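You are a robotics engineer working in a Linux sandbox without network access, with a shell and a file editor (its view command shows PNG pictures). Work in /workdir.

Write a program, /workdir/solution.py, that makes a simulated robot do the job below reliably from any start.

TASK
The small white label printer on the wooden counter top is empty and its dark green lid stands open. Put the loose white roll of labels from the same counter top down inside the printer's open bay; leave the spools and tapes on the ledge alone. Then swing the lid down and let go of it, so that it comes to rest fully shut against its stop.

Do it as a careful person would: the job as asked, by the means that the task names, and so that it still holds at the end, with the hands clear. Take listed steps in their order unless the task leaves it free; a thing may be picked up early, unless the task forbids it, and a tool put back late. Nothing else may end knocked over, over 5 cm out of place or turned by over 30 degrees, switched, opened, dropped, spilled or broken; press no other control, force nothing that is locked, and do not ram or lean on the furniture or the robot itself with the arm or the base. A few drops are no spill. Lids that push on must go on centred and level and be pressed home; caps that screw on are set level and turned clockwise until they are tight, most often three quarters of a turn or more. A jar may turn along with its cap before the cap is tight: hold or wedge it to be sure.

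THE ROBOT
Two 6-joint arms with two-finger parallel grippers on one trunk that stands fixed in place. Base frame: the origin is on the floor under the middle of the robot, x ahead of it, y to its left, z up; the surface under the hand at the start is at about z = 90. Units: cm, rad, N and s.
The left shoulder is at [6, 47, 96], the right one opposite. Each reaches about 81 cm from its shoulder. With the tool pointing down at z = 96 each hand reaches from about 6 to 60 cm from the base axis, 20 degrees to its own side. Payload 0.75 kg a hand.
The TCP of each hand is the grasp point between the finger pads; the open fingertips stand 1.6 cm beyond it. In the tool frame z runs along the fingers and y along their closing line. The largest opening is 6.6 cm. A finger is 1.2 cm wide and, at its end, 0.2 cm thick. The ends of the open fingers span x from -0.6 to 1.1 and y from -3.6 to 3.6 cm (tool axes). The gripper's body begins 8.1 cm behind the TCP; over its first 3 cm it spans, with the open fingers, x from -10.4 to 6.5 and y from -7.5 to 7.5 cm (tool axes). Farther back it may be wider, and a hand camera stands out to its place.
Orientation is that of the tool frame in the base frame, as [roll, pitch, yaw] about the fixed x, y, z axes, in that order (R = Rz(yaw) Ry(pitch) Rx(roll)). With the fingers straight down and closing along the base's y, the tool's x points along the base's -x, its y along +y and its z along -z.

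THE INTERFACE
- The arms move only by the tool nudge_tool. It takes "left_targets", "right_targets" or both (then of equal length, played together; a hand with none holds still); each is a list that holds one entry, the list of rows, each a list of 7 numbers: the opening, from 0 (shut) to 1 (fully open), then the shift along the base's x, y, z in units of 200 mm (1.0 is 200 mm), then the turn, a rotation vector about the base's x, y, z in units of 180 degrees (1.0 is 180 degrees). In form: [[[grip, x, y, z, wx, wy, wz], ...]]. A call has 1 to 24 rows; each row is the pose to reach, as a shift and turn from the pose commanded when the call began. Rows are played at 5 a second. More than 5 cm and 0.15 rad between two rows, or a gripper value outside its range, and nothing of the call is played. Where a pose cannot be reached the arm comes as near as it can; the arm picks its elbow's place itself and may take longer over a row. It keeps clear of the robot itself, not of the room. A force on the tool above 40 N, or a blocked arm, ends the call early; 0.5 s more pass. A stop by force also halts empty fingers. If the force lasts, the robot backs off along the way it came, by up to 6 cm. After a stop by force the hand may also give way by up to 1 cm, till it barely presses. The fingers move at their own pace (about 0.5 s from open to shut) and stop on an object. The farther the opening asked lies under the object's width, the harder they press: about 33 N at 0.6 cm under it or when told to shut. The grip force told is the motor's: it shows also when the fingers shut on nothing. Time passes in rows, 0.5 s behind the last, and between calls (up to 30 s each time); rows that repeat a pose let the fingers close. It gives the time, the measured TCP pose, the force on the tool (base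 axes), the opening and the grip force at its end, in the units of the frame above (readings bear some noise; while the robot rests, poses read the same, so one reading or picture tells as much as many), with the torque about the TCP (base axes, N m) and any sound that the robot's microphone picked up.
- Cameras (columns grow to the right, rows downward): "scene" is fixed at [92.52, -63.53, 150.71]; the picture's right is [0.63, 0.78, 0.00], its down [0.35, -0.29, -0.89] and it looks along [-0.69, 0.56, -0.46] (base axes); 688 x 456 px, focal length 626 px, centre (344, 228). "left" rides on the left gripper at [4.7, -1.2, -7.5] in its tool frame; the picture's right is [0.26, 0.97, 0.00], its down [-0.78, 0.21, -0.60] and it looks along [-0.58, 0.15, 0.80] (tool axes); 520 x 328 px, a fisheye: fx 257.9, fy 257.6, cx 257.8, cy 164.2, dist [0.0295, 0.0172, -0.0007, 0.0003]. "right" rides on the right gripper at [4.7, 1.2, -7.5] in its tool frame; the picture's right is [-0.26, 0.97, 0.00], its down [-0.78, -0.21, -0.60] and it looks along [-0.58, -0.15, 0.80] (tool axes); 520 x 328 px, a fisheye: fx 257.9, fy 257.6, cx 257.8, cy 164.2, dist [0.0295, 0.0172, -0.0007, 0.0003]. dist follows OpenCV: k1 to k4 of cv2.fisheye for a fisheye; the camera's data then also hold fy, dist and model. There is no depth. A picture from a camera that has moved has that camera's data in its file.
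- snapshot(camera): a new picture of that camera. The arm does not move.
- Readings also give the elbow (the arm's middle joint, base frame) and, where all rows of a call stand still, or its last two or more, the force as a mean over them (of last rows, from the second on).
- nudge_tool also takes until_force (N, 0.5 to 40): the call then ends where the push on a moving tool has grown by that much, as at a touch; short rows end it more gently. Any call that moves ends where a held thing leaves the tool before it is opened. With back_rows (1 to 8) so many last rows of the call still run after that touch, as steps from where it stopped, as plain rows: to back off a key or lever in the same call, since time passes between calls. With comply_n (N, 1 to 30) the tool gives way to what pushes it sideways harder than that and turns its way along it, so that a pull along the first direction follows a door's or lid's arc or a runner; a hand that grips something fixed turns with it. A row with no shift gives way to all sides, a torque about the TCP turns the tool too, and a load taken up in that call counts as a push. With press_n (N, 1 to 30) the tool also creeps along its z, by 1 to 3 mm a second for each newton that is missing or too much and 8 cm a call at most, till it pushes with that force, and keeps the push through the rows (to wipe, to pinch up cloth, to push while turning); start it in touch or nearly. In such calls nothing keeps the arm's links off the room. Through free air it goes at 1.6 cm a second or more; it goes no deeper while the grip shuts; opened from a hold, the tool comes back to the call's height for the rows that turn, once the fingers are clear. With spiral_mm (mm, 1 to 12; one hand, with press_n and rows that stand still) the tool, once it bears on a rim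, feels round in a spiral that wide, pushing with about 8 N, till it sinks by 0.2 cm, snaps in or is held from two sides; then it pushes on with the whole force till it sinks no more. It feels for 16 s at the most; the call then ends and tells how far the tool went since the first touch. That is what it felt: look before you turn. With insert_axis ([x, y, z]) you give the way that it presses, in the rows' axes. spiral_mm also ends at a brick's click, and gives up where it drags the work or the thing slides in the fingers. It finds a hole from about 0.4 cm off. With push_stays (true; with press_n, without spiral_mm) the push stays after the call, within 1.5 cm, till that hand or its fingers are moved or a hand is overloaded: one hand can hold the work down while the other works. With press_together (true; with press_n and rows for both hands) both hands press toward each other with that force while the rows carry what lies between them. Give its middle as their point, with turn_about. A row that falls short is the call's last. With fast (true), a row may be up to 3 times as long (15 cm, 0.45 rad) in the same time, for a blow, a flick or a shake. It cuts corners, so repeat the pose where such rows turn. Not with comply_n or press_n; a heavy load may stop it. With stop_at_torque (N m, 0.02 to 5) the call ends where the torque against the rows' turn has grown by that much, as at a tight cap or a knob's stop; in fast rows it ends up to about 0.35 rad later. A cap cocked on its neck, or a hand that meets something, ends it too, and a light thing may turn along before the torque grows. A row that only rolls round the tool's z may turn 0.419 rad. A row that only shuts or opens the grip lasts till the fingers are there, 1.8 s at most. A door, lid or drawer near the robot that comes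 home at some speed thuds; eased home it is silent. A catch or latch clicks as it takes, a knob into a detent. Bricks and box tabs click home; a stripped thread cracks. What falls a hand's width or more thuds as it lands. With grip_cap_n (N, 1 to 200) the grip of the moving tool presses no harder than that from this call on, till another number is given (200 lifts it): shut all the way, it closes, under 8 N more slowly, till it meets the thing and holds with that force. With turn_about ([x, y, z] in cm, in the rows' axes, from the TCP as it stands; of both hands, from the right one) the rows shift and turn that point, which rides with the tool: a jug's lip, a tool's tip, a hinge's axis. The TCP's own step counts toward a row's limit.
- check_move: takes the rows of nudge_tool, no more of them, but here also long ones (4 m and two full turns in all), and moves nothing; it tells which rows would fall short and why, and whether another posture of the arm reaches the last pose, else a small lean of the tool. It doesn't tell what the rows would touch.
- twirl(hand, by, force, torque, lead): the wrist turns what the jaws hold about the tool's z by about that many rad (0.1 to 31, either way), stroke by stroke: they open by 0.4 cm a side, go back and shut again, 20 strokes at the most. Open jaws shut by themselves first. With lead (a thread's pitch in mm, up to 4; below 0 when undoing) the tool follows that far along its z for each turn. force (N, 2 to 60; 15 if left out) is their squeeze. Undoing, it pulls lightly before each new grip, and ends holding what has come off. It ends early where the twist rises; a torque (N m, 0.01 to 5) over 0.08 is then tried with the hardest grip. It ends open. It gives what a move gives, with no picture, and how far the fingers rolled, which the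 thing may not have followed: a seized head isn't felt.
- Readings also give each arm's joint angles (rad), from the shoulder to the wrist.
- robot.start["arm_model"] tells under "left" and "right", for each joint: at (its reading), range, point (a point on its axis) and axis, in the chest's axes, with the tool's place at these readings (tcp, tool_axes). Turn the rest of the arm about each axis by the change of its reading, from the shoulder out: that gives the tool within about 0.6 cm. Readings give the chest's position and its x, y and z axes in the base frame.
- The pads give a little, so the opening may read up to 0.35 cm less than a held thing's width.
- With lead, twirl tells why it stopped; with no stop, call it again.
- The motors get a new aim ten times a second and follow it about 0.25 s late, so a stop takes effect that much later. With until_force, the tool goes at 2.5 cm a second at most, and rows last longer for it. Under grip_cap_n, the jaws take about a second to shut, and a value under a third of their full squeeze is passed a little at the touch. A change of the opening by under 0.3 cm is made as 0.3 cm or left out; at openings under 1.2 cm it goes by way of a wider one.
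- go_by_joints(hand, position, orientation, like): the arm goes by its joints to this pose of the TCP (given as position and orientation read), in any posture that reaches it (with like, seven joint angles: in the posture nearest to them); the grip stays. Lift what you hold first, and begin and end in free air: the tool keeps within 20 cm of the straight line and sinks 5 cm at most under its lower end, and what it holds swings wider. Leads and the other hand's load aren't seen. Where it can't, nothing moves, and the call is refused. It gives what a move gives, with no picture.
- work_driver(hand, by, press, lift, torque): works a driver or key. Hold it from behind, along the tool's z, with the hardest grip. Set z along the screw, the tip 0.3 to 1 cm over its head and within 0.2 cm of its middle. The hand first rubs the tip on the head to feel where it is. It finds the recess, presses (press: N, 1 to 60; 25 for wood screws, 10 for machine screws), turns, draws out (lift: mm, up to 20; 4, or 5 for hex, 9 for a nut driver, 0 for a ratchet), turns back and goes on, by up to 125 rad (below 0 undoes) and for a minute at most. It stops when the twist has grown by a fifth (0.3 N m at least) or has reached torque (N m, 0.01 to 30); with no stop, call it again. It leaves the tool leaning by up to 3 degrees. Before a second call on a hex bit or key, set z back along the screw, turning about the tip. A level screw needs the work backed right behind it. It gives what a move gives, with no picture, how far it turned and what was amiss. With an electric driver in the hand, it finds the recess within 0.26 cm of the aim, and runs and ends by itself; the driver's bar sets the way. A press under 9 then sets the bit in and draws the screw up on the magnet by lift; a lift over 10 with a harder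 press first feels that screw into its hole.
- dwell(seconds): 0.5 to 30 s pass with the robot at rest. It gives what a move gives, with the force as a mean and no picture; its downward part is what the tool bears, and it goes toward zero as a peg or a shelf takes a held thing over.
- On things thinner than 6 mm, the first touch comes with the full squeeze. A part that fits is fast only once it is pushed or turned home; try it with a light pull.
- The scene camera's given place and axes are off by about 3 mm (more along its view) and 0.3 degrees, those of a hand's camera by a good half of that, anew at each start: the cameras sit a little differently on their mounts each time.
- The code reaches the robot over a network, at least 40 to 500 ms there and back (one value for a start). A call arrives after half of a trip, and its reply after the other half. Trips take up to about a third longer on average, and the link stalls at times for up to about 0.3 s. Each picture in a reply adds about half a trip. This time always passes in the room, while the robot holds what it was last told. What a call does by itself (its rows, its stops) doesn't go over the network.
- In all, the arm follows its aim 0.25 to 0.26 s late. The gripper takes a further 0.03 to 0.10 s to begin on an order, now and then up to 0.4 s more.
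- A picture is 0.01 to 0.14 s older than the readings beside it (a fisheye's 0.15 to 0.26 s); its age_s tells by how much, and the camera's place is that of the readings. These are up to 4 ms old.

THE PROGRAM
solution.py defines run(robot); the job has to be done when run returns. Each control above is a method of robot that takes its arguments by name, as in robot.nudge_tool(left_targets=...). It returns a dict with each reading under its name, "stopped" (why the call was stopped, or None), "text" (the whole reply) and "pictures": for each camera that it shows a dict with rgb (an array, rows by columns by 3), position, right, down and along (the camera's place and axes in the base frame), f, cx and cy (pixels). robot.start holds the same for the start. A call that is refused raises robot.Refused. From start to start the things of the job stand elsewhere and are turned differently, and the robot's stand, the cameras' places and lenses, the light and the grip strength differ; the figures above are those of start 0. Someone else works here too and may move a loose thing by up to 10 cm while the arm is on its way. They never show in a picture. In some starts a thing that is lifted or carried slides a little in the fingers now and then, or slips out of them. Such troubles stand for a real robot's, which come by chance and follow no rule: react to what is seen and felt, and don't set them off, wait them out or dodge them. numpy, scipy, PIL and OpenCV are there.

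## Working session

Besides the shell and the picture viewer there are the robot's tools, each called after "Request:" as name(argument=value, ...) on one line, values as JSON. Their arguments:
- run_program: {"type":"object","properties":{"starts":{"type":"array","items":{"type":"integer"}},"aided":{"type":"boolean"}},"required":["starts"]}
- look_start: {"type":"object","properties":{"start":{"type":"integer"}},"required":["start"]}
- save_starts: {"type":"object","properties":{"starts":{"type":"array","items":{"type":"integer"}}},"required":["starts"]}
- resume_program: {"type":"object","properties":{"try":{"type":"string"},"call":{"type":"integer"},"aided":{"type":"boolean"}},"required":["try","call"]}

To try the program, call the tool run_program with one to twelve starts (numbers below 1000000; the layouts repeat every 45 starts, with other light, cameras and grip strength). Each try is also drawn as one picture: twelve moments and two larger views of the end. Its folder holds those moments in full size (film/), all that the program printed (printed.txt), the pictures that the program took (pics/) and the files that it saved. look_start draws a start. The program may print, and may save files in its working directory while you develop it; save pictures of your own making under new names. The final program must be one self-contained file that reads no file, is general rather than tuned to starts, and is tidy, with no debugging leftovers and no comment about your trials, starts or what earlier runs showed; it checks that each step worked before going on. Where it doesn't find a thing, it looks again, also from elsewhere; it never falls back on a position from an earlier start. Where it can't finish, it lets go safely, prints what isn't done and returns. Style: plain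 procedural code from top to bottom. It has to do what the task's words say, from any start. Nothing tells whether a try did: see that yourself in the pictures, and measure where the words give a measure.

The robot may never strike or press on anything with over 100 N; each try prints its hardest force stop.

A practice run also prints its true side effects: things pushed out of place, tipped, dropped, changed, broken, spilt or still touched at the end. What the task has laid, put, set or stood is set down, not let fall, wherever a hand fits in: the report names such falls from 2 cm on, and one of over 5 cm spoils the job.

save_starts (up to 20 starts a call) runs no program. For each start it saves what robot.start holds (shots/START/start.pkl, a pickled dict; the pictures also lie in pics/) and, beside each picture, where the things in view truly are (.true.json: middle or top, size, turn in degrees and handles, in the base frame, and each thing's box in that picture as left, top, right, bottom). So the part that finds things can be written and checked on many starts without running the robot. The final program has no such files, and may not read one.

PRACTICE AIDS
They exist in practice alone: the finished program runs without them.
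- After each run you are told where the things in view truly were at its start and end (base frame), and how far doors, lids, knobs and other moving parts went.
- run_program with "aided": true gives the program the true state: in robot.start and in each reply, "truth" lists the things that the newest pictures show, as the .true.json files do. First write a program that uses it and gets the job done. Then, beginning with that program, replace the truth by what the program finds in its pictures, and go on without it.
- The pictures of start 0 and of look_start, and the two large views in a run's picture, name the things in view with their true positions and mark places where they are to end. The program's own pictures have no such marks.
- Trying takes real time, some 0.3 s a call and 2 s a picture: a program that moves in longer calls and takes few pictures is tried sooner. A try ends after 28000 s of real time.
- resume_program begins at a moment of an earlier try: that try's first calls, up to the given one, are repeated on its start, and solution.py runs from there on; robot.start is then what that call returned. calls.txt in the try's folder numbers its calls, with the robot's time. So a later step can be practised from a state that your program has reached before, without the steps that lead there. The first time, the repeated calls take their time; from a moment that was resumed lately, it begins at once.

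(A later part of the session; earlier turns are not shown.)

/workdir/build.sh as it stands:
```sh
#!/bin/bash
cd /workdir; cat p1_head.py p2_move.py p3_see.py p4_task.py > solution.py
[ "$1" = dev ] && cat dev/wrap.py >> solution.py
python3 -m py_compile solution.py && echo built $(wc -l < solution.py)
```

```bash
cd /workdir && cat p3_see.py
```

```text
# ---------------------------------------------------------------- pictures

def project(view, points):
    """The pixels of points in the camera's frame."""
    x, y, z = np.moveaxis(points, -1, 0)
    if view.get("model") == "fisheye":
        radius = np.hypot(x, y) + 1e-9
        angle = np.arctan2(radius, z)
        scale = angle * np.polyval([*view["dist"][::-1], 1], angle ** 2) / radius
    else:
        scale = 1 / np.maximum(z, 1e-3)
    return np.stack([view["cx"] + view["f"] * scale * x, view["cy"] + view.get("fy", view["f"]) * scale * y], -1)


def sight_lines(view, pixels):
    """The unit directions of pixels in the camera's frame."""
    plane = (pixels - [view["cx"], view["cy"]]) / [view["f"], view.get("fy", view["f"])]
    if view.get("model") != "fisheye":
        return unit(np.c_[plane, np.ones(len(plane))])
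    bent = np.linalg.norm(plane, axis=1) + 1e-9
    angle = bent
    for _ in range(10):
        angle = bent / np.polyval([*view["dist"][::-1], 1], angle ** 2)
    return np.c_[plane * (np.sin(angle) / bent)[:, None], np.cos(angle)]


def camera_pose(view, error):
    """The camera's place and its axes (as columns), for an error of the pose that was read."""
    rotation = turn(error[:3])
    return view["pivot"] + error[3:6] + rotation @ (view["position"] - view["pivot"]), rotation @ view["axes"]


def pixels_of(view, points):
    place, axes = camera_pose(view, view["error"])
    return project(view, (points - place) @ axes)


def sample(image, pixels, outside=None):
    """The image's values at the pixels; beyond its border the nearest ones, or the given value."""
    return map_coordinates(image, [pixels[..., 1], pixels[..., 0]], order=1,
                           mode="nearest" if outside is None else "constant", cval=outside or 0)


def hide(view, points):
    """Mark the outline of a convex thing as hiding what lies behind it."""
    hull = cv2.convexHull(np.round(np.clip(pixels_of(view, points), -2000, 2000)).astype(np.int32))
    cv2.fillConvexPoly(view["hidden"], hull, 1.0)
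    cv2.polylines(view["hidden"], [hull], True, 1.0, 9)


def make_view(job, camera, picture):
    """A picture with its camera's pose, the maps in which each look stands out and what the fingers hide."""
    view = dict(picture, camera=camera, error=job["error"][camera], pivot=np.array(picture["position"]))
    view["axes"] = Rotation.from_matrix(np.array([picture[k] for k in ("right", "down", "along")]).T).as_matrix()
    view["colours"] = red, green, blue = cv2.split(cv2.GaussianBlur(picture["rgb"].astype(np.float32), (0, 0), 0.7))
    view["looks"] = {"white": 1.5 * (blue - red) / (blue + red + 60) + blue / 1000,
                     "dark": (0.3 * blue - red) / 365,
                     "green": (green - red) / (green + red + 40) - red / 1000,
                     "shade": -blue / 320}
    view["hidden"] = np.zeros_like(red)
    if camera in SIDE:
        view["pivot"] = read_pose(job, camera)[0]
        position, axes = tool_pose(job, camera)
        for side in (1, -1):
            finger = finger_points(side, opening(job, camera))
            for piece in (finger[:, 2] > -3.3, finger[:, 2] < -2.7):
                hide(view, position + finger[piece] @ axes.T)
    return view


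def look(job, camera):
    if camera in SIDE:
        job["now"] = job["robot"].dwell(seconds=0.5)
    return make_view(job, camera, job["robot"].snapshot(camera=camera)["pictures"][camera])


# ---------------------------------------------------------------- seeing the printer
# A guess holds ten numbers: the camera's error (turn, shift), the printer's x, y and yaw, and the lid's angle.

def printer_in_camera(view, guess):
    """The rotation and shift that take the printer frame into the camera's."""
    place, axes = camera_pose(view, guess)
    return axes.T @ turn(guess[8] * UP), axes.T @ (np.array([guess[6], guess[7], COUNTER_Z]) - place)


def part_outline(view, corners, rotation, offset, spacing):
    """Points along a convex part's outline, their pixels, their outward normals and the outline's polygon."""
    seen = corners @ rotation.T + offset
    middle = unit(seen.mean(axis=0))
    across = unit(np.cross(middle, [0, 1, 0]))
    flat = np.c_[seen @ across, seen @ np.cross(middle, across)] / np.maximum(seen @ middle, 0.1)[:, None]
    ring = corners[ConvexHull(flat, qhull_options="QJ").vertices]
    points, ahead, polygon = [], [], []
    for start, end in zip(ring, np.roll(ring, -1, axis=0)):
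        count = max(1, round(np.linalg.norm(end - start) / spacing))
        along = start + np.outer((np.arange(count) + 0.5) / count, end - start)
        points += [along]
        ahead += [along + 0.01 * (end - start)]
        polygon += [[start], along]
    pixels, ahead, polygon = (project(view, np.vstack(p) @ rotation.T + offset) for p in (points, ahead, polygon))
    return np.vstack(points), pixels, unit((ahead - pixels)[:, ::-1] * [1, -1] + 1e-12), polygon


def printer_edges(view, guess, spacing):
    """The printer's edges that the guess shows, part by part: name, look, points, pixels, outward normals."""
    rotation, offset = printer_in_camera(view, guess)
    eye = -rotation.T @ offset
    parts = printer_parts(guess[9])
    groups = [["tray"], ["front", "button"], ["body", "mouth"]]
    order = sum([groups[i] for i in ((2, 1, 0) if eye[0] < -10.4 else (2, 0, 1) if eye[0] < -6.1 else (0, 1, 2))], [])
    code = {"white": 1, "shade": 2, "dark": 3, "green": 4}
    labels = np.zeros(view["hidden"].shape, np.uint8)
    outlines = []
    for name in order + ["lid", "tab"]:
        kind, corners = parts[name]
        points, pixels, normals, polygon = part_outline(view, corners, rotation, offset, spacing)
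        cv2.fillPoly(labels, [np.round(8 * np.clip(polygon, -2000, 2000)).astype(np.int32)], code[kind], shift=3)
        outlines.append((name, kind, points, pixels, normals))
    edges = []
    for name, kind, points, pixels, normals in outlines:
        inner, outer = (sample(labels, np.round(pixels + away * normals), 99) for away in (-2, 2))
        if kind == "white":
            shown = np.isin(inner, (code["white"], code["shade"])) & (outer == 0)
        else:
            shown = (inner == code[kind]) & ~np.isin(outer, (code[kind], code["green"], 99))
        shown &= (points[:, 2] > 0.6) & (sample(view["hidden"], pixels) < 0.5)
        edges.append((name, kind, points[shown], pixels[shown], normals[shown]))
    return edges


def edge_contrast(view, kind, pixels, normals, away):
    """How much more a part's look stands out inside its edge than outside, summed for each set of pixels."""
    inner, outer = (sample(view["looks"][kind], pixels + side * away * normals) for side in (-1, 1))
    return (np.clip(inner - outer, -0.1, 0.2) * (1 - sample(view["hidden"], pixels, 1))).sum(axis=-1)


def refine_printer(view, guess, spread):
    """Fit the printer's edges; spread is the trust in each number. Gives the share of edges that agree, too."""
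    fit, share = guess.copy(), 0.0
    for width in (12, 8, 5, 3, 2.5) if view["camera"] in SIDE else (5, 4, 3, 2.5):
        steps = np.arange(-width - 1, width + 1.01, 0.5)
        edges = printer_edges(view, fit, 0.5)
        matches = []
        for name, kind, points, pixels, normals in edges:
            lines = pixels[:, None] + steps[:, None] * normals[:, None]
            drop = -2 * gaussian_filter1d(sample(view["looks"][kind], lines), 1.6, axis=1, order=1, mode="nearest")
            drop *= sample(view["hidden"], lines) < 0.5
            best = (drop * np.exp(-0.5 * (steps / width) ** 2))[:, 1:-1].argmax(axis=1) + 1
            before, peak, after = (drop[np.arange(len(best)), best + k] for k in (-1, 0, 1))
            away = steps[best] + np.clip(0.25 * (before - after) / np.minimum(before - 2 * peak + after, -1e-9), -1, 1)
            found = (peak > 0.012) & (peak >= before) & (peak >= after)
            matches.append(np.c_[points, pixels + away[:, None] * normals, normals, np.minimum(peak / 0.04, 1),
                                 np.full(len(peak), name in ("lid", "tab"))][found])
        points, pixels, normals, weights, on_lid = np.split(np.vstack(matches), [3, 5, 7, 8], axis=1)
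        if len(points) < 40:
            return guess, 0.0
        lid_angle = fit[9]

        def distances(trial):
            rotation, offset = printer_in_camera(view, trial)
            moved = np.where(on_lid > 0, swing(points, trial[9] - lid_angle), points)
            return ((project(view, moved @ rotation.T + offset) - pixels) * normals).sum(axis=1)

        softness = max(0.7, width / 4)

        def misfit(change):
            errors = weights[:, 0] * distances(guess + change * spread) / softness
            return np.r_[softness * np.sign(errors) * np.sqrt(np.log1p(errors ** 2)), change]

        fit = guess + spread * least_squares(misfit, (fit - guess) / spread, method="lm", max_nfev=300).x
        share = (np.abs(distances(fit)) < 1).sum() / max(sum(len(edge[2]) for edge in edges), 120)
    return fit, share


def search_printer(view, lid_angle):
    """Look for the printer all over the counter. Gives the best fit and the share of edges that agree."""
    nearby = np.array([[x, y, 0] for x in np.arange(-6, 6.0) for y in np.arange(-6, 6.0)]) + [0.5, 0.5, 0]
    ranked = []
    for x in (44, 56, 68):
        for y in (-24, -12, 0, 12, 24):
            for yaw in np.radians([-30, -15, 0, 15, 30]):
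                guess = np.r_[view["error"], x, y, yaw, lid_angle]
                rotation, offset = printer_in_camera(view, guess)
                shifts = (nearby @ turn(yaw * UP))[:, None]
                scores = sum(edge_contrast(view, kind, project(view, (points + shifts) @ rotation.T + offset), normals, 4)
                             for _, kind, points, _, normals in printer_edges(view, guess, 1.5) if kind != "shade")
                guess[6:8] += nearby[scores.argmax(), :2]
                ranked.append((scores.max(), guess))
    ranked.sort(key=lambda entry: -entry[0])
    camera = [0.06] * 3 + [0.5] * 3 if view["camera"] in SIDE else [0.002] * 3 + [0.1] * 3
    spread = np.array(camera + [5, 5, 0.3, 0.03])
    return max((refine_printer(view, guess, spread) for _, guess in ranked[:4]), key=lambda fit: fit[1])


def register(job, view):
    """Fit the printer where it is known to be, with the lid at any angle: the view's error, and that angle."""
    span = np.arange(-36, 37, 3) if view["camera"] in SIDE else np.arange(-6, 7, 2)
    slides = np.array([[column, row] for column in span for row in span])
    ranked = []
    for lid_angle in {job["lid"], *np.radians([0, 6, 14, 24, 36, 50, 66, 82, 98])}:
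        guess = np.r_[view["error"], job["printer"], lid_angle]
        edges = [edge for edge in printer_edges(view, guess, 1.0) if edge[1] != "shade"]
        pixels = np.vstack([edge[3] for edge in edges])
        if len(pixels) < 20:
            continue
        scores = sum(edge_contrast(view, kind, pixels + slides[:, None], normals, 3)
                     for _, kind, _, pixels, normals in edges)
        place, axes = camera_pose(view, guess)
        seen, expected = sight_lines(view, pixels.mean(axis=0) + [slides[scores.argmax()], [0, 0]]) @ axes.T
        guess[:3] += np.cross(seen, expected)
        guess[3:6] += place - camera_pose(view, guess)[0]
        ranked.append((scores.max(), guess))
    ranked.sort(key=lambda entry: -entry[0])
    camera = [0.1] * 3 + [1.5] * 3 if view["camera"] in SIDE else [0.005] * 3 + [0.3] * 3
    spread = np.array(camera + [1e-3, 1e-3, 1e-4, 0.2])
    fits = [refine_printer(view, guess, spread) for _, guess in ranked[:3]]
    return max(fits, key=lambda fit: fit[1], default=(None, 0.0))


# ---------------------------------------------------------------- seeing the roll

def core_candidates(view, middle, half):
    """Places on the level through the middle where a dark core shows in a pale face, the likeliest first."""
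    pitch = 0.2
    x, y = (np.arange(m - h - 3, m + h + 3, pitch) for m, h in zip(middle, half))
    level = np.stack([*np.meshgrid(x, y), np.full((len(y), len(x)), middle[2])], -1)
    pixels = pixels_of(view, level)
    red, green = (sample(colour, pixels) for colour in view["colours"][:2])
    shown = 1 - sample(view["hidden"], pixels, 1)
    across, along = np.meshgrid(*[np.arange(-15, 16) * pitch] * 2)
    radius, sector = np.hypot(across, along), np.floor(np.arctan2(along, across) * 4 / np.pi) % 8

    def mean(image, region):
        kernel = (region / region.sum()).astype(np.float32)
        seen = cv2.filter2D(shown, -1, kernel)
        return np.where(seen > 0.3, cv2.filter2D(image * shown, -1, kernel) / np.maximum(seen, 0.3), np.nan)

    face = np.array([mean(green, (radius > 1.8) & (radius < 2.9) & (sector == k)) for k in range(8)])
    core = mean(green, radius < 0.9)
    score = np.nan_to_num(np.where(np.isnan(face), 255, face).min(axis=0) - core)
    score *= (np.isfinite(face).sum(axis=0) >= 5) & (mean(red, radius < 0.9) > core - 3)
    score[:15] = score[-15:] = score[:, :15] = score[:, -15:] = 0
    peaks = np.argwhere((score > 30) & (score == cv2.dilate(score, np.ones((15, 15)))))
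    return [level[row, column] for row, column in sorted(peaks, key=lambda peak: -score[tuple(peak)])[:4]]


def fit_face(view, face, axis):
    """Fit the rims of the core and the face. Gives the face's middle and axis, or None if they don't fit."""
    place, axes = camera_pose(view, view["error"])
    tilts = circle(np.zeros(3), axis, 1, 4)[0, :2]
    start = np.r_[face, 0, 0]
    fit = start
    depth = unit(face - place)
    for width in (0.9, 0.6, 0.35, 0.25):
        steps = np.linspace(-width, width, 41)
        rims, radii, shown = [], [], []
        for radius in (CORE_RADIUS, ROLL_RADIUS):
            lines = pixels_of(view, circle(fit[:3], unit(axis + fit[3:] @ tilts), radius + steps, 48))
            slopes = np.array([gaussian_filter1d(sample(colour, lines), 1.5, axis=0, order=1, mode="nearest")
                               for colour in view["colours"]]) / (steps[1] - steps[0])
            strength = slopes[1] if radius == CORE_RADIUS else np.linalg.norm(slopes, axis=0)
            clear = sample(view["hidden"], lines, 1) < 0.5
            best, spokes = (strength * clear).argmax(axis=0), np.arange(48)
            found = (strength[best, spokes] > 40) & (best > 0) & (best < 40) & clear[20]
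            rims.append(lines[best, spokes][found])
            radii += [radius] * found.sum()
            shown.append(clear[20].sum())
        if len(radii) < 16:
            return None
        lines, radii = sight_lines(view, np.vstack(rims)) @ axes.T, np.array(radii)

        def misfit(trial):
            normal = unit(axis + trial[3:] @ tilts)
            hits = place + lines * ((trial[:3] - place) @ normal / (lines @ normal))[:, None]
            trust = 0.01 if view["camera"] in SIDE else 0.3
            return np.r_[np.linalg.norm(hits - trial[:3], axis=1) - radii, 0.1 * trial[3:],
                         trust * (trial[:3] - face) @ depth]

        fit = least_squares(misfit, fit, loss="cauchy", f_scale=width / 6).x
    agree = np.abs(misfit(fit)[:-3]) < 0.04 + 0.5 * np.linalg.norm(fit[:3] - place) / view["f"]
    core, rim = (agree[radii == radius].sum() for radius in (CORE_RADIUS, ROLL_RADIUS))
    if core < 0.4 * shown[0] or rim < 0.3 * shown[1] or core + rim < 20:
        return None
    return fit[:3], unit(axis + fit[3:] @ tilts)


def standing_roll(view, middle, half):
    """The middle of the top face of a roll that stands within half (x, y) of the given place, or None."""
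    for candidate in core_candidates(view, middle, half):
        found = fit_face(view, candidate, UP)
        if found and found[1][2] > 0.96 and np.linalg.norm(found[0] - candidate) < 4:
            return found[0]
    return None
```

```bash
cd /workdir && cat p4_task.py dev/wrap.py
```

```text
# ---------------------------------------------------------------- finding things

def go_home(job, hand):
    position, axes = tool_pose(job, hand)
    home, home_axes = job["home"][hand]
    if np.linalg.norm(position - home) > 3:
        raised = position + max(0, COUNTER_Z + 15 - position[2]) * UP
        go(job, hand, [lean_to_reach(job, hand, raised, axes), (home, home_axes)], within=2)


def survey(job, hand):
    """Pictures of the counter: from the scene camera, then from the hand in several places."""
    yield look(job, "scene")
    for reach, azimuth in ((32, -35), (34, -60), (32, -10), (24, -35), (42, -45), (42, -20), (44, -65)):
        azimuth = np.radians(azimuth) * SIDE[hand]
        position = job["shoulder"][hand] + reach * heading(azimuth) + 20 * UP
        go(job, hand, [lean_to_reach(job, hand, position, tool_axes(azimuth, 0))], within=2)
        set_grip(job, hand, FULL_OPENING)
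        yield look(job, hand)


def find_printer(job):
    for view in survey(job, "left"):
        fit, share = search_printer(view, job["lid"])
        if share > 0.38:
            job["printer"], job["error"][view["camera"]] = fit[6:9], fit[:6]
            return
    raise GiveUp("the printer was not found; the roll is not loaded and the lid is not shut")


def bay_azimuth(job, hand):
    """The tool's azimuth at the bay, which leaves the outer finger the bay's longer side."""
    return job["printer"][2] - SIDE[hand] * np.radians(22)


def inspect_printer(job, hand):
    """Look at the printer from close by, which tells the hand's error and the lid's angle. Gives the view."""
    azimuth = bay_azimuth(job, hand)
    for back, left, height, lean in ((7, 2, 18, 20), (10, 4, 20, 12), (6, 5, 15, 24), (13, 0, 20, 10)):
        position = from_printer(job, [0, SIDE[hand] * left, height]) - back * heading(azimuth)
        go(job, hand, [lean_to_reach(job, hand, position, tool_axes(azimuth, np.radians(lean)))], within=1)
        set_grip(job, hand, FULL_OPENING)
        view = look(job, hand)
        fit, share = register(job, view)
        if share > 0.42:
            view["error"] = job["error"][hand] = fit[:6]
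            job["lid"] = fit[9]
            return view
    raise GiveUp("the hand's camera does not find the printer")


def roll_in_bay(job, view):
    face = standing_roll(view, from_printer(job, [0, 0, BAY_FLOOR + ROLL_HEIGHT]), (3, 3))
    return face is not None and np.all(np.abs(to_printer(job, face)[:2]) < 3)


def find_roll(job):
    middle = from_printer(job, [-4, 8, ROLL_HEIGHT])
    for view in survey(job, "left"):
        face = standing_roll(view, middle, (17, 31))
        if face is not None:
            return face
    raise GiveUp("the roll was not found; it is not loaded and the lid is not shut")


# ---------------------------------------------------------------- handling the roll

def core_in_tool(hand):
    """Where the mouth of the core lies in the tool frame when the wall is pinched."""
    return np.array([0.34, 2.4 * SIDE[hand], 0.27])


WEDGE_LINE = unit(np.array([0.11, 0.0, 1.0]))       # a finger's middle line, in the tool frame


def pinch_pose(job, hand, face, azimuth, gap):
    return lean_to_reach(job, hand, face, tool_axes(azimuth, PINCH_LEAN), core_in_tool(hand) + gap * WEDGE_LINE)


def pinch_azimuth(job, hand, face):
    """The azimuth nearest to the arm's own from which the gripper keeps clear of the printer."""
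    def merit(offset):
        position, axes = pinch_pose(job, hand, face, radial + offset, 0)
        clearance = printer_clearance(job, position + gripper_points(4.2) @ axes.T)
        return min(clearance, 1.8) - 0.3 * abs(offset)

    radial = bearing(job, hand, face)[0]
    return radial + max(np.radians(np.arange(-90, 91, 10)), key=merit)


def held_roll(job, hand, held):
    """The face's middle and axis in the tool frame as now seen, starting from held; None if the roll is gone."""
    if abs(opening(job, hand) - ROLL_WALL) > 0.6:
        return None
    view = look(job, hand)
    position, axes = tool_pose(job, hand)
    for slid in (0, 0.7):
        found = fit_face(view, position + axes @ (held[0] - slid * held[1]), axes @ held[1])
        if found:
            return (found[0] - position) @ axes, found[1] @ axes
    return held


def pick(job, hand, face):
    """Pinch the wall of the standing roll. Gives the roll's place in the tool frame, or None."""
    azimuth = pinch_azimuth(job, hand, face)
    position, axes = pinch_pose(job, hand, face, azimuth, 11)
    go(job, hand, [lean_to_reach(job, hand, position - 3 * heading(azimuth), axes)], within=1)
    set_grip(job, hand, 5.5)
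    face = standing_roll(look(job, hand), face, (12, 12))
    if face is None or bearing(job, hand, face)[1] > PINCH_REACH + 1:
        return None
    azimuth = pinch_azimuth(job, hand, face)
    job["grip"][hand] = 4.2 / FULL_OPENING
    go(job, hand, [pinch_pose(job, hand, face, azimuth, gap) for gap in (8, 5)], 2)
    for gap in (5, 2.6, 2.6, 2.6):
        go(job, hand, [pinch_pose(job, hand, face, azimuth, gap)], 0.8, 0.2)
        expected, face = face, standing_roll(look(job, hand), face, (2.5, 2.5))
        if face is None or np.linalg.norm(face - expected) > 2.5:
            shift(job, hand, 8 * UP)
            return None
        if gap < 3 and np.linalg.norm(face - expected) < 0.25:
            break
    go(job, hand, [pinch_pose(job, hand, face, azimuth, 0.6)], 0.4, 0.25)
    go(job, hand, [pinch_pose(job, hand, face, azimuth, 0)], 0.3, 0.15)
    set_grip(job, hand, 0)
    position, axes = tool_pose(job, hand)
    held = held_roll(job, hand, ((face - position) @ axes, UP @ axes))
    if held:
        shift(job, hand, 1.5 * UP, 0.5)
        held = held_roll(job, hand, held)
    if not held:
        let_go(job, hand)
    return held


def carry_pose(job, hand, held, azimuth, foot):
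    """The tool's pose with the roll as upright as the reach allows and its lowest point level with the foot."""
    face, axis = held
    axes = tool_axes(azimuth, PINCH_LEAN)
    upright = turn(np.cross(axes @ axis, UP)) @ axes
    half_height = ROLL_HEIGHT / 2
    for _ in range(3):
        position, axes = lean_to_reach(job, hand, foot + half_height * UP, upright, face - axis * ROLL_HEIGHT / 2)
        half_height = np.ptp(roll_points(face, axis) @ axes[2]) / 2
    return position, axes


def load_clearance(job, held, pose):
    return printer_clearance(job, pose[0] + np.vstack([roll_points(*held), gripper_points(3.2)]) @ pose[1].T)


def let_go(job, hand):
    """Open a little and draw the finger out of the core."""
    set_grip(job, hand, 3.3)
    out = -tool_pose(job, hand)[1] @ WEDGE_LINE
    shift(job, hand, 3 * out, 0.6, 0.8)
    shift(job, hand, 6 * out, 2, 2)


def set_down(job, hand, held, azimuth, foot):
    for height, within in ((1.2, 0.3), (-0.15, 0.3)):
        go(job, hand, [carry_pose(job, hand, held, azimuth, foot + height * UP)], 0.5, within)
    let_go(job, hand)


def foot_of(job, hand, held):
    """The place under the held roll's middle, at the height of its lowest point."""
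    position, axes = tool_pose(job, hand)
    points = position + roll_points(*held) @ axes.T
    return np.r_[points.mean(axis=0)[:2], points[:, 2].min()]


def tool_azimuth(job, hand):
    x, y, _ = tool_pose(job, hand)[1][:, 1]
    return np.arctan2(-x, y)


def pass_on(job, hand, held):
    """Stand the roll beside the printer's tray, where both hands reach it."""
    spot = from_printer(job, [-11.5, 12.3, 0])
    azimuth = pinch_azimuth(job, hand, spot + ROLL_HEIGHT * UP)
    go(job, hand, [carry_pose(job, hand, held, azimuth, spot + 1.5 * UP)], 1.5)
    held = held_roll(job, hand, held)
    if held:
        set_down(job, hand, held, azimuth, spot)
        return spot + ROLL_HEIGHT * UP
    return None


def put_in_bay(job, hand, held):
    """Carry the roll low to the printer, lift it over the rim and stand it on the bay's floor."""
    azimuth = bay_azimuth(job, hand)
    start, start_azimuth = foot_of(job, hand, held), tool_azimuth(job, hand)
    toward = from_printer(job, [-3, 0, 0]) - start * [1, 1, 0] - COUNTER_Z * UP
    beside = start
    for share in np.linspace(0, 1, 30):
        if load_clearance(job, held, carry_pose(job, hand, held, start_azimuth, start + share * toward)) < 2.5:
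            break
        beside = start + share * toward
    over = from_printer(job, [0, 0.4, BAY_RIM + 1.1])
    go(job, hand, [carry_pose(job, hand, held, start_azimuth, np.r_[beside[:2], z])
                   for z in np.linspace(start[2], over[2] + 0.4, 4)], 1.5)
    held = held_roll(job, hand, held)
    if not held:
        return False
    go(job, hand, [carry_pose(job, hand, held, start_azimuth + share * (azimuth - start_azimuth),
                              np.r_[beside[:2] + share * (over - beside)[:2], over[2] + 0.4])
                   for share in (0.33, 0.67, 1)], 1.5)
    held = held_roll(job, hand, held)
    if not held:
        return False
    position, axes = carry_pose(job, hand, held, azimuth, from_printer(job, [0, 0, BAY_FLOOR]))
    offsets = [np.array([x, y, 0]) for x in np.arange(-1, 1.1, 0.2) for y in np.arange(-1.4, 1.5, 0.2)]
    offset = max(offsets, key=lambda o: load_clearance(job, held, (position + o, axes)) - 0.1 * np.linalg.norm(o))
    for height, share, within in ((BAY_RIM + 0.8, 0.3, 0.25), (BAY_RIM - 1.5, 0.4, 0.5), (5, 1, 0.4)):
        pose = carry_pose(job, hand, held, azimuth, from_printer(job, [0, 0, height]) + share * offset)
        go(job, hand, [pose], 0.6, within)
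    held = held_roll(job, hand, held)
    if not held:
        return False
    set_down(job, hand, held, azimuth, from_printer(job, [0, 0, BAY_FLOOR]) + offset)
    return True


def load_roll(job):
    bay = from_printer(job, [0, 0, BAY_FLOOR])
    loader = "left" if bearing(job, "left", bay)[1] < PINCH_REACH - 0.3 else nearer_hand(job, bay)
    face = None
    for _ in range(8):
        if face is None:
            face = find_roll(job)
        hand = loader if bearing(job, loader, face)[1] < PINCH_REACH else nearer_hand(job, face)
        go_home(job, other(hand))
        inspect_printer(job, hand)
        held = pick(job, hand, face)
        face = None
        if held and hand != loader:
            face = pass_on(job, hand, held)
        elif held:
            put_in_bay(job, hand, held)
            if roll_in_bay(job, inspect_printer(job, hand)):
                return
    raise GiveUp("the roll is not loaded and the lid is not shut")


def nearer_hand(job, point):
    return min(SIDE, key=lambda hand: bearing(job, hand, point)[1])


def other(hand):
    return "right" if hand == "left" else "left"


# ---------------------------------------------------------------- shutting the lid

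def lid_pose(job, hand, angle, gap):
    """The shut fingers' tip this far off the lid's outer face: from the side while it stands, later from above."""
    standing = np.clip((np.degrees(angle) - 15) / 60, 0, 1)
    tip = from_printer(job, swing(np.array([-3.3, SIDE[hand] * (2 + 1.4 * standing), 9.1 + gap]), angle))
    radial = bearing(job, hand, tip)[0]
    sideways = job["printer"][2] - SIDE[hand] * np.radians(64)
    for share in np.linspace(standing, 0, 12):
        axes = tool_axes(radial + share * (sideways - radial), np.radians(32 + 41 * standing))
        if within_reach(job, hand, tip - axes @ FINGERTIP, axes):
            break
    return lean_to_reach(job, hand, tip, axes, FINGERTIP)


def shut_lid(job):
    hand = nearer_hand(job, from_printer(job, [8, 0, 0]))
    go_home(job, other(hand))
    inspect_printer(job, hand)
    for push in (0.4, 0.9, 1.4, 1.8):
        start = job["lid"]
        set_grip(job, hand, 0)
        position, axes = lid_pose(job, hand, start, 3.5)
        outside = position - 8 * axes[:, 2]
        go(job, hand, [(outside, axes)])
        go(job, hand, [(position, axes)], 1.5)
        go(job, hand, [lid_pose(job, hand, angle, 0) for angle in np.linspace(start, np.radians(8), 12)], 0.8, 0.6)
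        go(job, hand, [lid_pose(job, hand, 0, 0)], 0.3, 0.5)
        glide(job, hand, [lid_pose(job, hand, 0, -push)], 0.2)
        job["now"] = job["robot"].dwell(seconds=1)
        shift(job, hand, 6 * UP - 2 * tool_pose(job, hand)[1][:, 2], 1.5, 2)
        inspect_printer(job, hand)
        if job["lid"] < np.radians(1.5):
            return
    raise GiveUp("the lid is not fully shut")


# ---------------------------------------------------------------- the job

def run(robot):
    start = robot.start
    job = {"robot": robot, "now": start, "lid": LID_OPEN, "grip": {hand: 1.0 for hand in SIDE},
           "error": {camera: np.zeros(6) for camera in ("left", "right", "scene")}}
    job["home"] = {hand: read_pose(job, hand) for hand in SIDE}
    job["shoulder"] = {hand: start["chest position"] + np.array(start["arm_model"][hand]["point"][1]) @ start["chest axes"]
                       for hand in SIDE}
    try:
        find_printer(job)
        load_roll(job)
        shut_lid(job)
        print("Done: the roll is in the bay and the lid is shut.")
    except GiveUp as reason:
        print("Not done:", reason)
    for hand in SIDE:
        go_home(job, hand)


# ======== development logging ========
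import pickle as _pk, functools as _ft, time as _tm
np.set_printoptions(precision=2, suppress=True, linewidth=200)
_D={'f':None,'views':[],'truth':{},'depth':0,'job':None}
def _log(*a):
    if _D['f'] is None: _D['f']=open('dbg.txt','w')
    j=_D['job']; print(f"{j['now']['time']:6.1f}" if j else '', ' '*_D['depth'],*a,file=_D['f'],flush=True)
def _fmt(x):
    if isinstance(x,dict): return '{}'
    if isinstance(x,tuple): return '('+', '.join(_fmt(y) for y in x)+')'
    if isinstance(x,float): return f'{x:.2f}'
    return str(x)
def _wrap(name):
    f=globals()[name]
    def g(*a,**k):
        if a and isinstance(a[0],dict) and 'robot' in a[0]: _D['job']=a[0]
        _log('>',name,*[_fmt(x) for x in a[1:]]);_D['depth']+=1
        try: r=f(*a,**k)
        finally: _D['depth']-=1
        if r is not None and not isinstance(r,dict): _log('<',name,_fmt(r))
        return r
    globals()[name]=g
for _n in 'find_printer find_roll inspect_printer roll_in_bay pick pass_on put_in_bay set_down let_go shut_lid go_home pick_lying stand_up regrasp'.split():
    if _n in globals(): _wrap(_n)
_look=look
def look(job,camera):
    _D['job']=job;rb=job['robot']
    if camera in SIDE: job['now']=rb.dwell(seconds=0.5)
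    r=rb.snapshot(camera=camera);pic=r['pictures'][camera]
    T={t['name']:t for t in (r.get('truth') or [])};_D['truth']=T
    _D['views'].append(dict(camera=camera,pic=pic,truth=T,job={k:(dict(v) if isinstance(v,dict) else v) for k,v in job.items() if k not in('robot','now')},now={k:v for k,v in job['now'].items() if k not in('pictures','arm_model')}))
    _pk.dump(_D['views'],open('views.pkl','wb'))
    t=T.get('label roll');l=T.get('label printer lid')
    _log('look',len(_D['views'])-1,camera,*(['T roll',t['centre'],t['tilt']] if t else []),*(['lid',l['now'],l['pivot']] if l else []))
    return make_view(job,camera,pic)
_go=go
def go(job,hand,poses,step=3.0,within=0.5):
    t=job['now']['time'];r=_go(job,hand,poses,step,within);p,R=tool_pose(job,hand)
    _log('go',hand[0],to_printer(job,p) if 'printer' in job else p,'miss',p-poses[-1][0],'lean',round(np.degrees(np.arccos(-R[2,2]))),'w',opening(job,hand),'dt',round(job['now']['time']-t,1),'' if r else 'STOPPED')
    return r
_play=play
def play(job,hand,rows):
    r=_play(job,hand,rows);n=job['now']
    std=('time','left_','right_','chest','left joints','right joints')
    extra=[l for l in n['text'].split('\n') if not l.startswith(std) and l.strip()]
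    if n['stopped'] or extra: _log('!!',n['stopped'],extra,n[hand+'_wrist_force'])
    return r
_reg=register
def register(job,view):
    f,s=_reg(job,view)
    if f is not None: _log('register',np.degrees(f[:3]),f[3:6],'lid',round(np.degrees(f[9]),1),'share',round(s,2))
    return f,s
_sp=search_printer
def search_printer(view,a):
    f,s=_sp(view,a);_log('search',f[6:8],np.degrees(f[8:]),round(s,2));return f,s
_sr=standing_roll
def standing_roll(view,m,h):
    f=_sr(view,m,h);_log('standing_roll',f);return f
_hr=held_roll
def held_roll(job,hand,held):
    r=_hr(job,hand,held)
    if r is None: _log('held: GONE',opening(job,hand));return r
    p,R=tool_pose(job,hand);c=to_printer(job,p+R@(r[0]-2.75*r[1]));T=_D['truth'];e=''
    if 'label printer lid' in T: _D['org']=np.array(T['label printer lid']['pivot'])-HINGE
    if 'label roll' in T and 'org' in _D: e=np.array(T['label roll']['centre'])-_D['org']-c
    _log('held',r[0],r[1],'SAME' if r is held else '','centre',c,'tilt',round(np.degrees(np.arccos((R@r[1])[2]))),'true-est',e)
    return r
```

```bash
cd /workdir && ./build.sh dev && ls runs | tail
```

```text
built 904
002_start1
004_start0
005_start0
006_start1
006_start5
```

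Request:
run_program(starts=[1], aided=true)

```text
start 1: the program ran to its end; ended at 206 s after 137 calls; force stops 0; side effects: none; picture: runs/007_start1/film.png
truly, at the start (base frame, cm): label roll middle [43.5, 18.5, 92.7], turned -177.0 degrees; label roll bay top [48.2, 2.0, 91.3], turned -90.0 degrees; label printer lid middle [55.0, 2.0, 105.4], turned to 97.9 degrees (shut 0.0, open 100.0); expired card middle [36.0, -44.0, 90.0], turned -78.0 degrees; impulse sealer power switch middle [45.5, -57.0, 92.5], slid to -0.0 (shut 0.0, open 1.4); sealer arm middle [61.3, -59.0, 105.3], turned to -0.0 degrees (shut 0.0, open 24.0); scale on button middle [55.0, 32.8, 93.1], slid to -0.0 (shut 0.0, open 0.2); card sleeve middle [42.8, -74.0, 90.1], turned -87.0 degrees; impulse sealer middle [62.0, -59.0, 95.5], turned -90.0 degrees; scale tare button middle [55.0, 19.2, 93.1], slid to -0.0 (shut 0.0, open 0.2); tape lever middle [72.0, -38.3, 107.0], turned to -0.0 degrees (shut 0.0, open 65.0)
truly, at the end (base frame, cm): label roll bay top [48.2, 2.0, 91.3], turned -90.0 degrees; label printer lid middle [48.2, 2.0, 99.0], turned to -0.0 degrees (shut 0.0, open 100.0); expired card middle [36.0, -44.0, 90.0], turned -78.0 degrees; impulse sealer power switch middle [45.5, -57.0, 92.5], slid to -0.0 (shut 0.0, open 1.4); sealer arm middle [61.3, -59.0, 105.3], turned to -0.0 degrees (shut 0.0, open 24.0); scale on button middle [55.0, 32.8, 93.1], slid to -0.0 (shut 0.0, open 0.2); card sleeve middle [42.8, -74.0, 90.1], turned -87.0 degrees; impulse sealer middle [62.0, -59.0, 95.5], turned -90.0 degrees; scale tare button middle [55.0, 19.2, 93.1], slid to -0.0 (shut 0.0, open 0.2); tape lever middle [72.0, -38.3, 107.0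], turned to -0.0 degrees (shut 0.0, open 65.0)
truly, parts that move: label printer lid turns from 0 (shut) to 100 (open) degrees: 97.9 at the start, -0 to 97.9 on the way, -0 at the end; impulse sealer power switch slides from 0 (shut) to 14 (open) mm: -0 at the start, -0 to -0 on the way, -0 at the end; sealer arm turns from 0 (shut) to 24 (open) degrees: -0 at the start, -0 to -0 on the way, -0 at the end; scale on button slides from 0 (shut) to 2 (open) mm: -0 at the start, -0 to -0 on the way, -0 at the end; scale tare button slides from 0 (shut) to 2 (open) mm: -0 at the start, -0 to -0 on the way, -0 at the end; tape lever turns from 0 (shut) to 65 (open) degrees: -0 at the start, -0 to -0 on the way, -0 at the end; label button slides from 0 (shut) to 2 (open) mm: -0 at the start, -0 to -0 on the way, -0 at the end; top card drawer slides from 0 (shut) to 390 (open) mm: 0 at the start, 0 to 0 on the way, 0 at the end
Not done: the lid is not fully shut
```

```bash
cd /workdir && cat runs/007_start1/dbg.txt; ls runs/007_start1 runs/007_start1/pics
```

```text
   0.0  > find_printer
   0.0   look 0 scene T roll [43.5, 18.5, 92.7] 0 lid 97.9 [54.4, 2.0, 99.3]
   0.0   search [48.44  2.6 ] [ 0.21 99.15] 0.79
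   0.0  > find_roll
   0.0   look 1 scene T roll [43.5, 18.5, 92.7] 0 lid 97.9 [54.4, 2.0, 99.3]
   0.0   standing_roll [43.24 18.24 95.02]
   0.0  < find_roll [43.24 18.24 95.02]
   0.0  > go_home right
   0.0  > inspect_printer left
   4.9   go l [-6.64  4.78 17.53] miss [-0.15  0.16 -0.47] lean 20 w 6.59 dt 4.9 
   7.3   look 2 left T roll [43.5, 18.5, 92.7] 0 lid 97.9 [54.4, 2.0, 99.3]
   7.3   register [ 1.02  0.72 -1.87] [ 0.26  0.51 -0.34] lid 97.2 share 0.55
   7.3  > pick left [43.24 18.24 95.02]
   9.6   go l [-10.35  16.35  15.32] miss [ 0.21 -0.49 -0.83] lean 17 w 6.59 dt 2.3 
  12.2   look 3 left T roll [43.5, 18.5, 92.7] 0 lid 97.9 [54.4, 2.0, 99.3]
  12.2   standing_roll [43.73 19.26 95.58]
  15.2   go l [-6.72 15.49 10.57] miss [-0.02  0.29 -0.26] lean 18 w 4.21 dt 3.0 
  16.2   go l [-6.65 15.24 10.67] miss [ 0.05  0.04 -0.16] lean 18 w 4.21 dt 1.0 
  17.4   look 4 left T roll [43.5, 18.5, 92.7] 0 lid 97.9 [54.4, 2.0, 99.3]
  17.4   standing_roll [43.66 19.1  95.5 ]
  20.1   go l [-6.31 14.67  8.39] miss [ 0.07 -0.09 -0.02] lean 18 w 4.21 dt 2.7 
  21.3   look 5 left T roll [43.5, 18.5, 92.7] 0 lid 97.9 [54.4, 2.0, 99.3]
  21.3   standing_roll [43.59 19.   95.53]
  23.4   go l [-6.19 14.42  6.51] miss [-0.07  0.01  0.03] lean 18 w 4.21 dt 2.1 
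  28.0   go l [-6.02 14.3   5.88] miss [-0.   -0.04 -0.01] lean 18 w 4.17 dt 4.6 
  30.6   look 6 left T roll [43.5, 18.7, 92.8] 0 lid 97.9 [54.4, 2.0, 99.3]
  30.6   held [0.55 2.36 0.11] [-0.28 -0.06 -0.96]  centre [-4.78 16.64  2.81] tilt 4 true-est [ 0.08  0.06 -0.01]
  36.2   go l [-5.83 14.28  7.18] miss [ 0.1  -0.09 -0.15] lean 18 w 2.54 dt 5.6 
  37.4   look 7 left T roll [43.6, 18.6, 94.2] 0 lid 97.9 [54.4, 2.0, 99.3]
  37.4   held [0.53 2.31 0.04] [-0.28 -0.05 -0.96]  centre [-4.73 16.53  4.29] tilt 4 true-est [ 0.13  0.07 -0.09]
  37.4  < pick ([0.53 2.31 0.04], [-0.28 -0.05 -0.96])
  37.4  > put_in_bay left ([0.53 2.31 0.04], [-0.28 -0.05 -0.96])
  42.4   go l [-5.49 12.05 15.98] miss [-0.04 -0.06  0.01] lean 17 w 2.5 dt 5.0 
  43.5   look 8 left T roll [43.9, 16.1, 102.7] 4 lid 97.9 [54.4, 2.0, 99.3]
  43.5   held [0.52 2.48 0.17] [-0.26 -0.   -0.97]  centre [-4.45 14.15 12.75] tilt 3 true-est [ 0.15 -0.05 -0.05]
  50.3   go l [-1.19 -1.57 17.08] miss [-0.11 -0.1   0.03] lean 29 w 2.5 dt 6.8 
  51.4   look 9 left T roll [48.6, 2.4, 103.8] 17 lid 97.9 [54.4, 2.0, 99.3]
  51.4   held [0.63 2.4  0.11] [-0.2  -0.03 -0.98]  centre [-0.05  0.3  13.86] tilt 18 true-est [ 0.45  0.1  -0.06]
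  53.0   go l [-1.23 -1.65 16.62] miss [-0.05  0.1   0.12] lean 28 w 2.5 dt 1.6 
  56.5   go l [-1.12 -1.63 14.43] miss [-0.    0.24  0.4 ] lean 26 w 2.5 dt 3.5 
  58.4   go l [-1.18 -1.94 11.68] miss [ 0.18  0.06 -0.  ] lean 22 w 2.5 dt 1.9 
  59.5   look 10 left T roll [48.2, 2.1, 98.3] 11 lid 97.9 [54.4, 2.0, 99.3]
  59.5   held [0.62 2.37 0.12] [-0.2  -0.04 -0.98]  centre [-0.44  0.03  8.39] tilt 11 true-est [ 0.44  0.07 -0.09]
  59.5   > set_down left ([0.62 2.37 0.12], [-0.2  -0.04 -0.98]) -0.38 [47.84  2.6  91.3 ]
  62.8    go l [-1.38 -2.15  9.03] miss [-0.14 -0.07  0.04] lean 20 w 2.5 dt 3.3 
  64.5    go l [-1.16 -2.1   7.8 ] miss [0.02 0.04 0.28] lean 19 w 2.5 dt 1.7 
  64.5    > let_go left
  69.8     go l [-1.25 -1.73 10.57] miss [ 0.25 -0.12 -0.07] lean 20 w 3.28 dt 3.9 
  71.3     go l [-2.07 -0.81 16.74] miss [ 0.13 -0.01  0.32] lean 25 w 3.28 dt 1.5 
  71.3  < put_in_bay True
  71.3  > inspect_printer left
  72.8   go l [-6.36  4.49 18.64] miss [ 0.13 -0.13  0.64] lean 21 w 3.28 dt 1.5 
  75.3   look 11 left T roll [48.2, 2.2, 94.1] 1 lid 97.9 [54.4, 2.0, 99.3]
  75.3   register [ 0.89  1.04 -2.26] [ 0.34  0.57 -0.31] lid 97.7 share 0.65
  75.3  > roll_in_bay {}
  75.3   standing_roll [48.37  2.87 97.  ]
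  75.3  < roll_in_bay True
  75.3  > shut_lid
  75.3   > go_home right
  75.3   > inspect_printer left
  77.0    go l [-6.64  4.6  18.22] miss [-0.15 -0.02  0.22] lean 20 w 6.59 dt 1.7 
  79.3    look 12 left T roll [48.2, 2.2, 94.1] 1 lid 97.9 [54.4, 2.0, 99.3]
  79.3    register [ 1.09  1.04 -2.18] [ 0.33  0.6  -0.33] lid 97.4 share 0.6
  85.2   go l [ 6.88 11.74 21.73] miss [0.15 0.19 0.25] lean 73 w 0.0 dt 3.9 
  87.3   go l [10.31  4.84 18.94] miss [ 0.23  0.17 -0.2 ] lean 73 w 0.0 dt 2.1 
  95.2   go l [-3.66  2.26 11.98] miss [-0.08 -0.12 -0.01] lean 32 w 0.0 dt 7.9 
 101.4   !! None ['heard: click'] [-10.8, 9.6, 13.5]
 102.7   go l [-3.71  2.23 11.16] miss [-0.07 -0.15  0.49] lean 33 w 0.0 dt 7.5 
 109.9   go l [-3.84  2.93 17.59] miss [ 0.53 -0.11 -1.25] lean 31 w 0.0 dt 3.7 
 109.9   > inspect_printer left
 112.8    go l [-6.72  4.55 18.49] miss [-0.23 -0.07  0.49] lean 20 w 0.0 dt 2.9 
 115.6    look 13 left T roll [48.2, 2.3, 94.1] 1 lid -0.0 [54.4, 2.1, 99.3]
 115.6    register [ 0.55  2.62 -2.09] [ 0.75  0.53 -0.53] lid 2.7 share 0.69
 120.8   go l [-6.17  5.62 21.38] miss [ 0.18  0.13 -0.01] lean 32 w 0.0 dt 3.0 
 125.1   go l [-3.47  2.33 14.46] miss [ 0.01 -0.04 -0.15] lean 32 w 0.0 dt 4.3 
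 129.2   go l [-3.43  2.43 11.94] miss [ 0.15  0.06 -0.05] lean 32 w 0.0 dt 4.1 
 131.0   go l [-3.46  2.43 11.1 ] miss [0.18 0.06 0.44] lean 32 w 0.0 dt 1.8 
 138.4   go l [-4.38  2.87 18.57] miss [-0.15 -0.3  -0.13] lean 34 w 0.0 dt 3.5 
 138.4   > inspect_printer left
 141.3    go l [-6.52  4.5  18.4 ] miss [-0.03 -0.12  0.4 ] lean 20 w 0.0 dt 2.9 
 144.1    look 14 left T roll [48.2, 2.3, 94.1] 1 lid -0.0 [54.4, 2.0, 99.3]
 144.1    register [ 0.74  2.9  -2.09] [ 0.8   0.55 -0.49] lid 3.0 share 0.64
 149.2   go l [-6.36  5.45 21.47] miss [-0.03 -0.05  0.01] lean 32 w 0.0 dt 2.9 
 152.5   go l [-3.43  2.48 14.22] miss [ 0.03  0.1  -0.45] lean 32 w 0.0 dt 3.3 
 156.3   go l [-3.39  2.51 11.82] miss [ 0.19  0.13 -0.17] lean 32 w 0.0 dt 3.8 
 158.0   go l [-3.46  2.35 11.1 ] miss [ 0.18 -0.03  0.43] lean 32 w 0.0 dt 1.7 
 166.0   go l [-4.1   2.91 18.68] miss [ 0.15 -0.23 -0.03] lean 34 w 0.0 dt 3.5 
 166.0   > inspect_printer left
 168.9    go l [-6.71  4.44 18.02] miss [-0.22 -0.18  0.02] lean 20 w 0.0 dt 2.9 
 171.7    look 15 left T roll [48.3, 2.2, 94.1] 1 lid -0.0 [54.4, 2.0, 99.3]
 171.7    register [ 0.64  3.06 -2.24] [ 0.83  0.64 -0.45] lid 3.1 share 0.72
 176.7   go l [-6.29  5.46 21.53] miss [ 0.03 -0.04  0.06] lean 32 w 0.0 dt 2.9 
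 180.0   go l [-3.44  2.45 14.24] miss [ 0.01  0.07 -0.44] lean 32 w 0.0 dt 3.3 
 183.9   go l [-3.43  2.43 11.84] miss [ 0.15  0.05 -0.16] lean 32 w 0.0 dt 3.9 
 186.8   go l [-3.48  2.32 11.14] miss [ 0.16 -0.06  0.47] lean 33 w 0.0 dt 2.9 
 195.4   go l [-4.12  2.93 18.56] miss [ 0.19 -0.21 -0.15] lean 34 w 0.0 dt 3.7 
 195.4   > inspect_printer left
 198.3    go l [-6.75  4.5  18.46] miss [-0.26 -0.12  0.46] lean 20 w 0.0 dt 2.9 
 201.1    look 16 left T roll [48.2, 2.2, 94.1] 1 lid -0.0 [54.4, 2.0, 99.3]
 201.1    register [ 0.81  3.02 -2.11] [ 0.83  0.6  -0.45] lid 3.2 share 0.7
 201.1  > go_home left
 205.7   go l [-17.82  44.44  25.58] miss [ 0.4  -0.06 -0.29] lean 1 w 6.59 dt 4.6 
 205.7  > go_home right
runs/007_start1:
calls.txt
dbg.txt
film
film.png
pics
printed.txt
solution.py
views.pkl

runs/007_start1/pics:
000_left.json
000_left.png
000_right.json
000_right.png
000_scene.json
000_scene.png
001_scene.json
001_scene.png
002_scene.json
002_scene.png
007_left.json
007_left.png
012_left.json
012_left.png
018_left.json
018_left.png
022_left.json
022_left.png
032_left.json
032_left.png
039_left.json
039_left.png
045_left.json
045_left.png
052_left.json
052_left.png
060_left.json
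060_left.png
074_left.json
074_left.png
078_left.json
078_left.png
105_left.json
105_left.png
126_left.json
126_left.png
145_left.json
145_left.png
165_left.json
165_left.png
```

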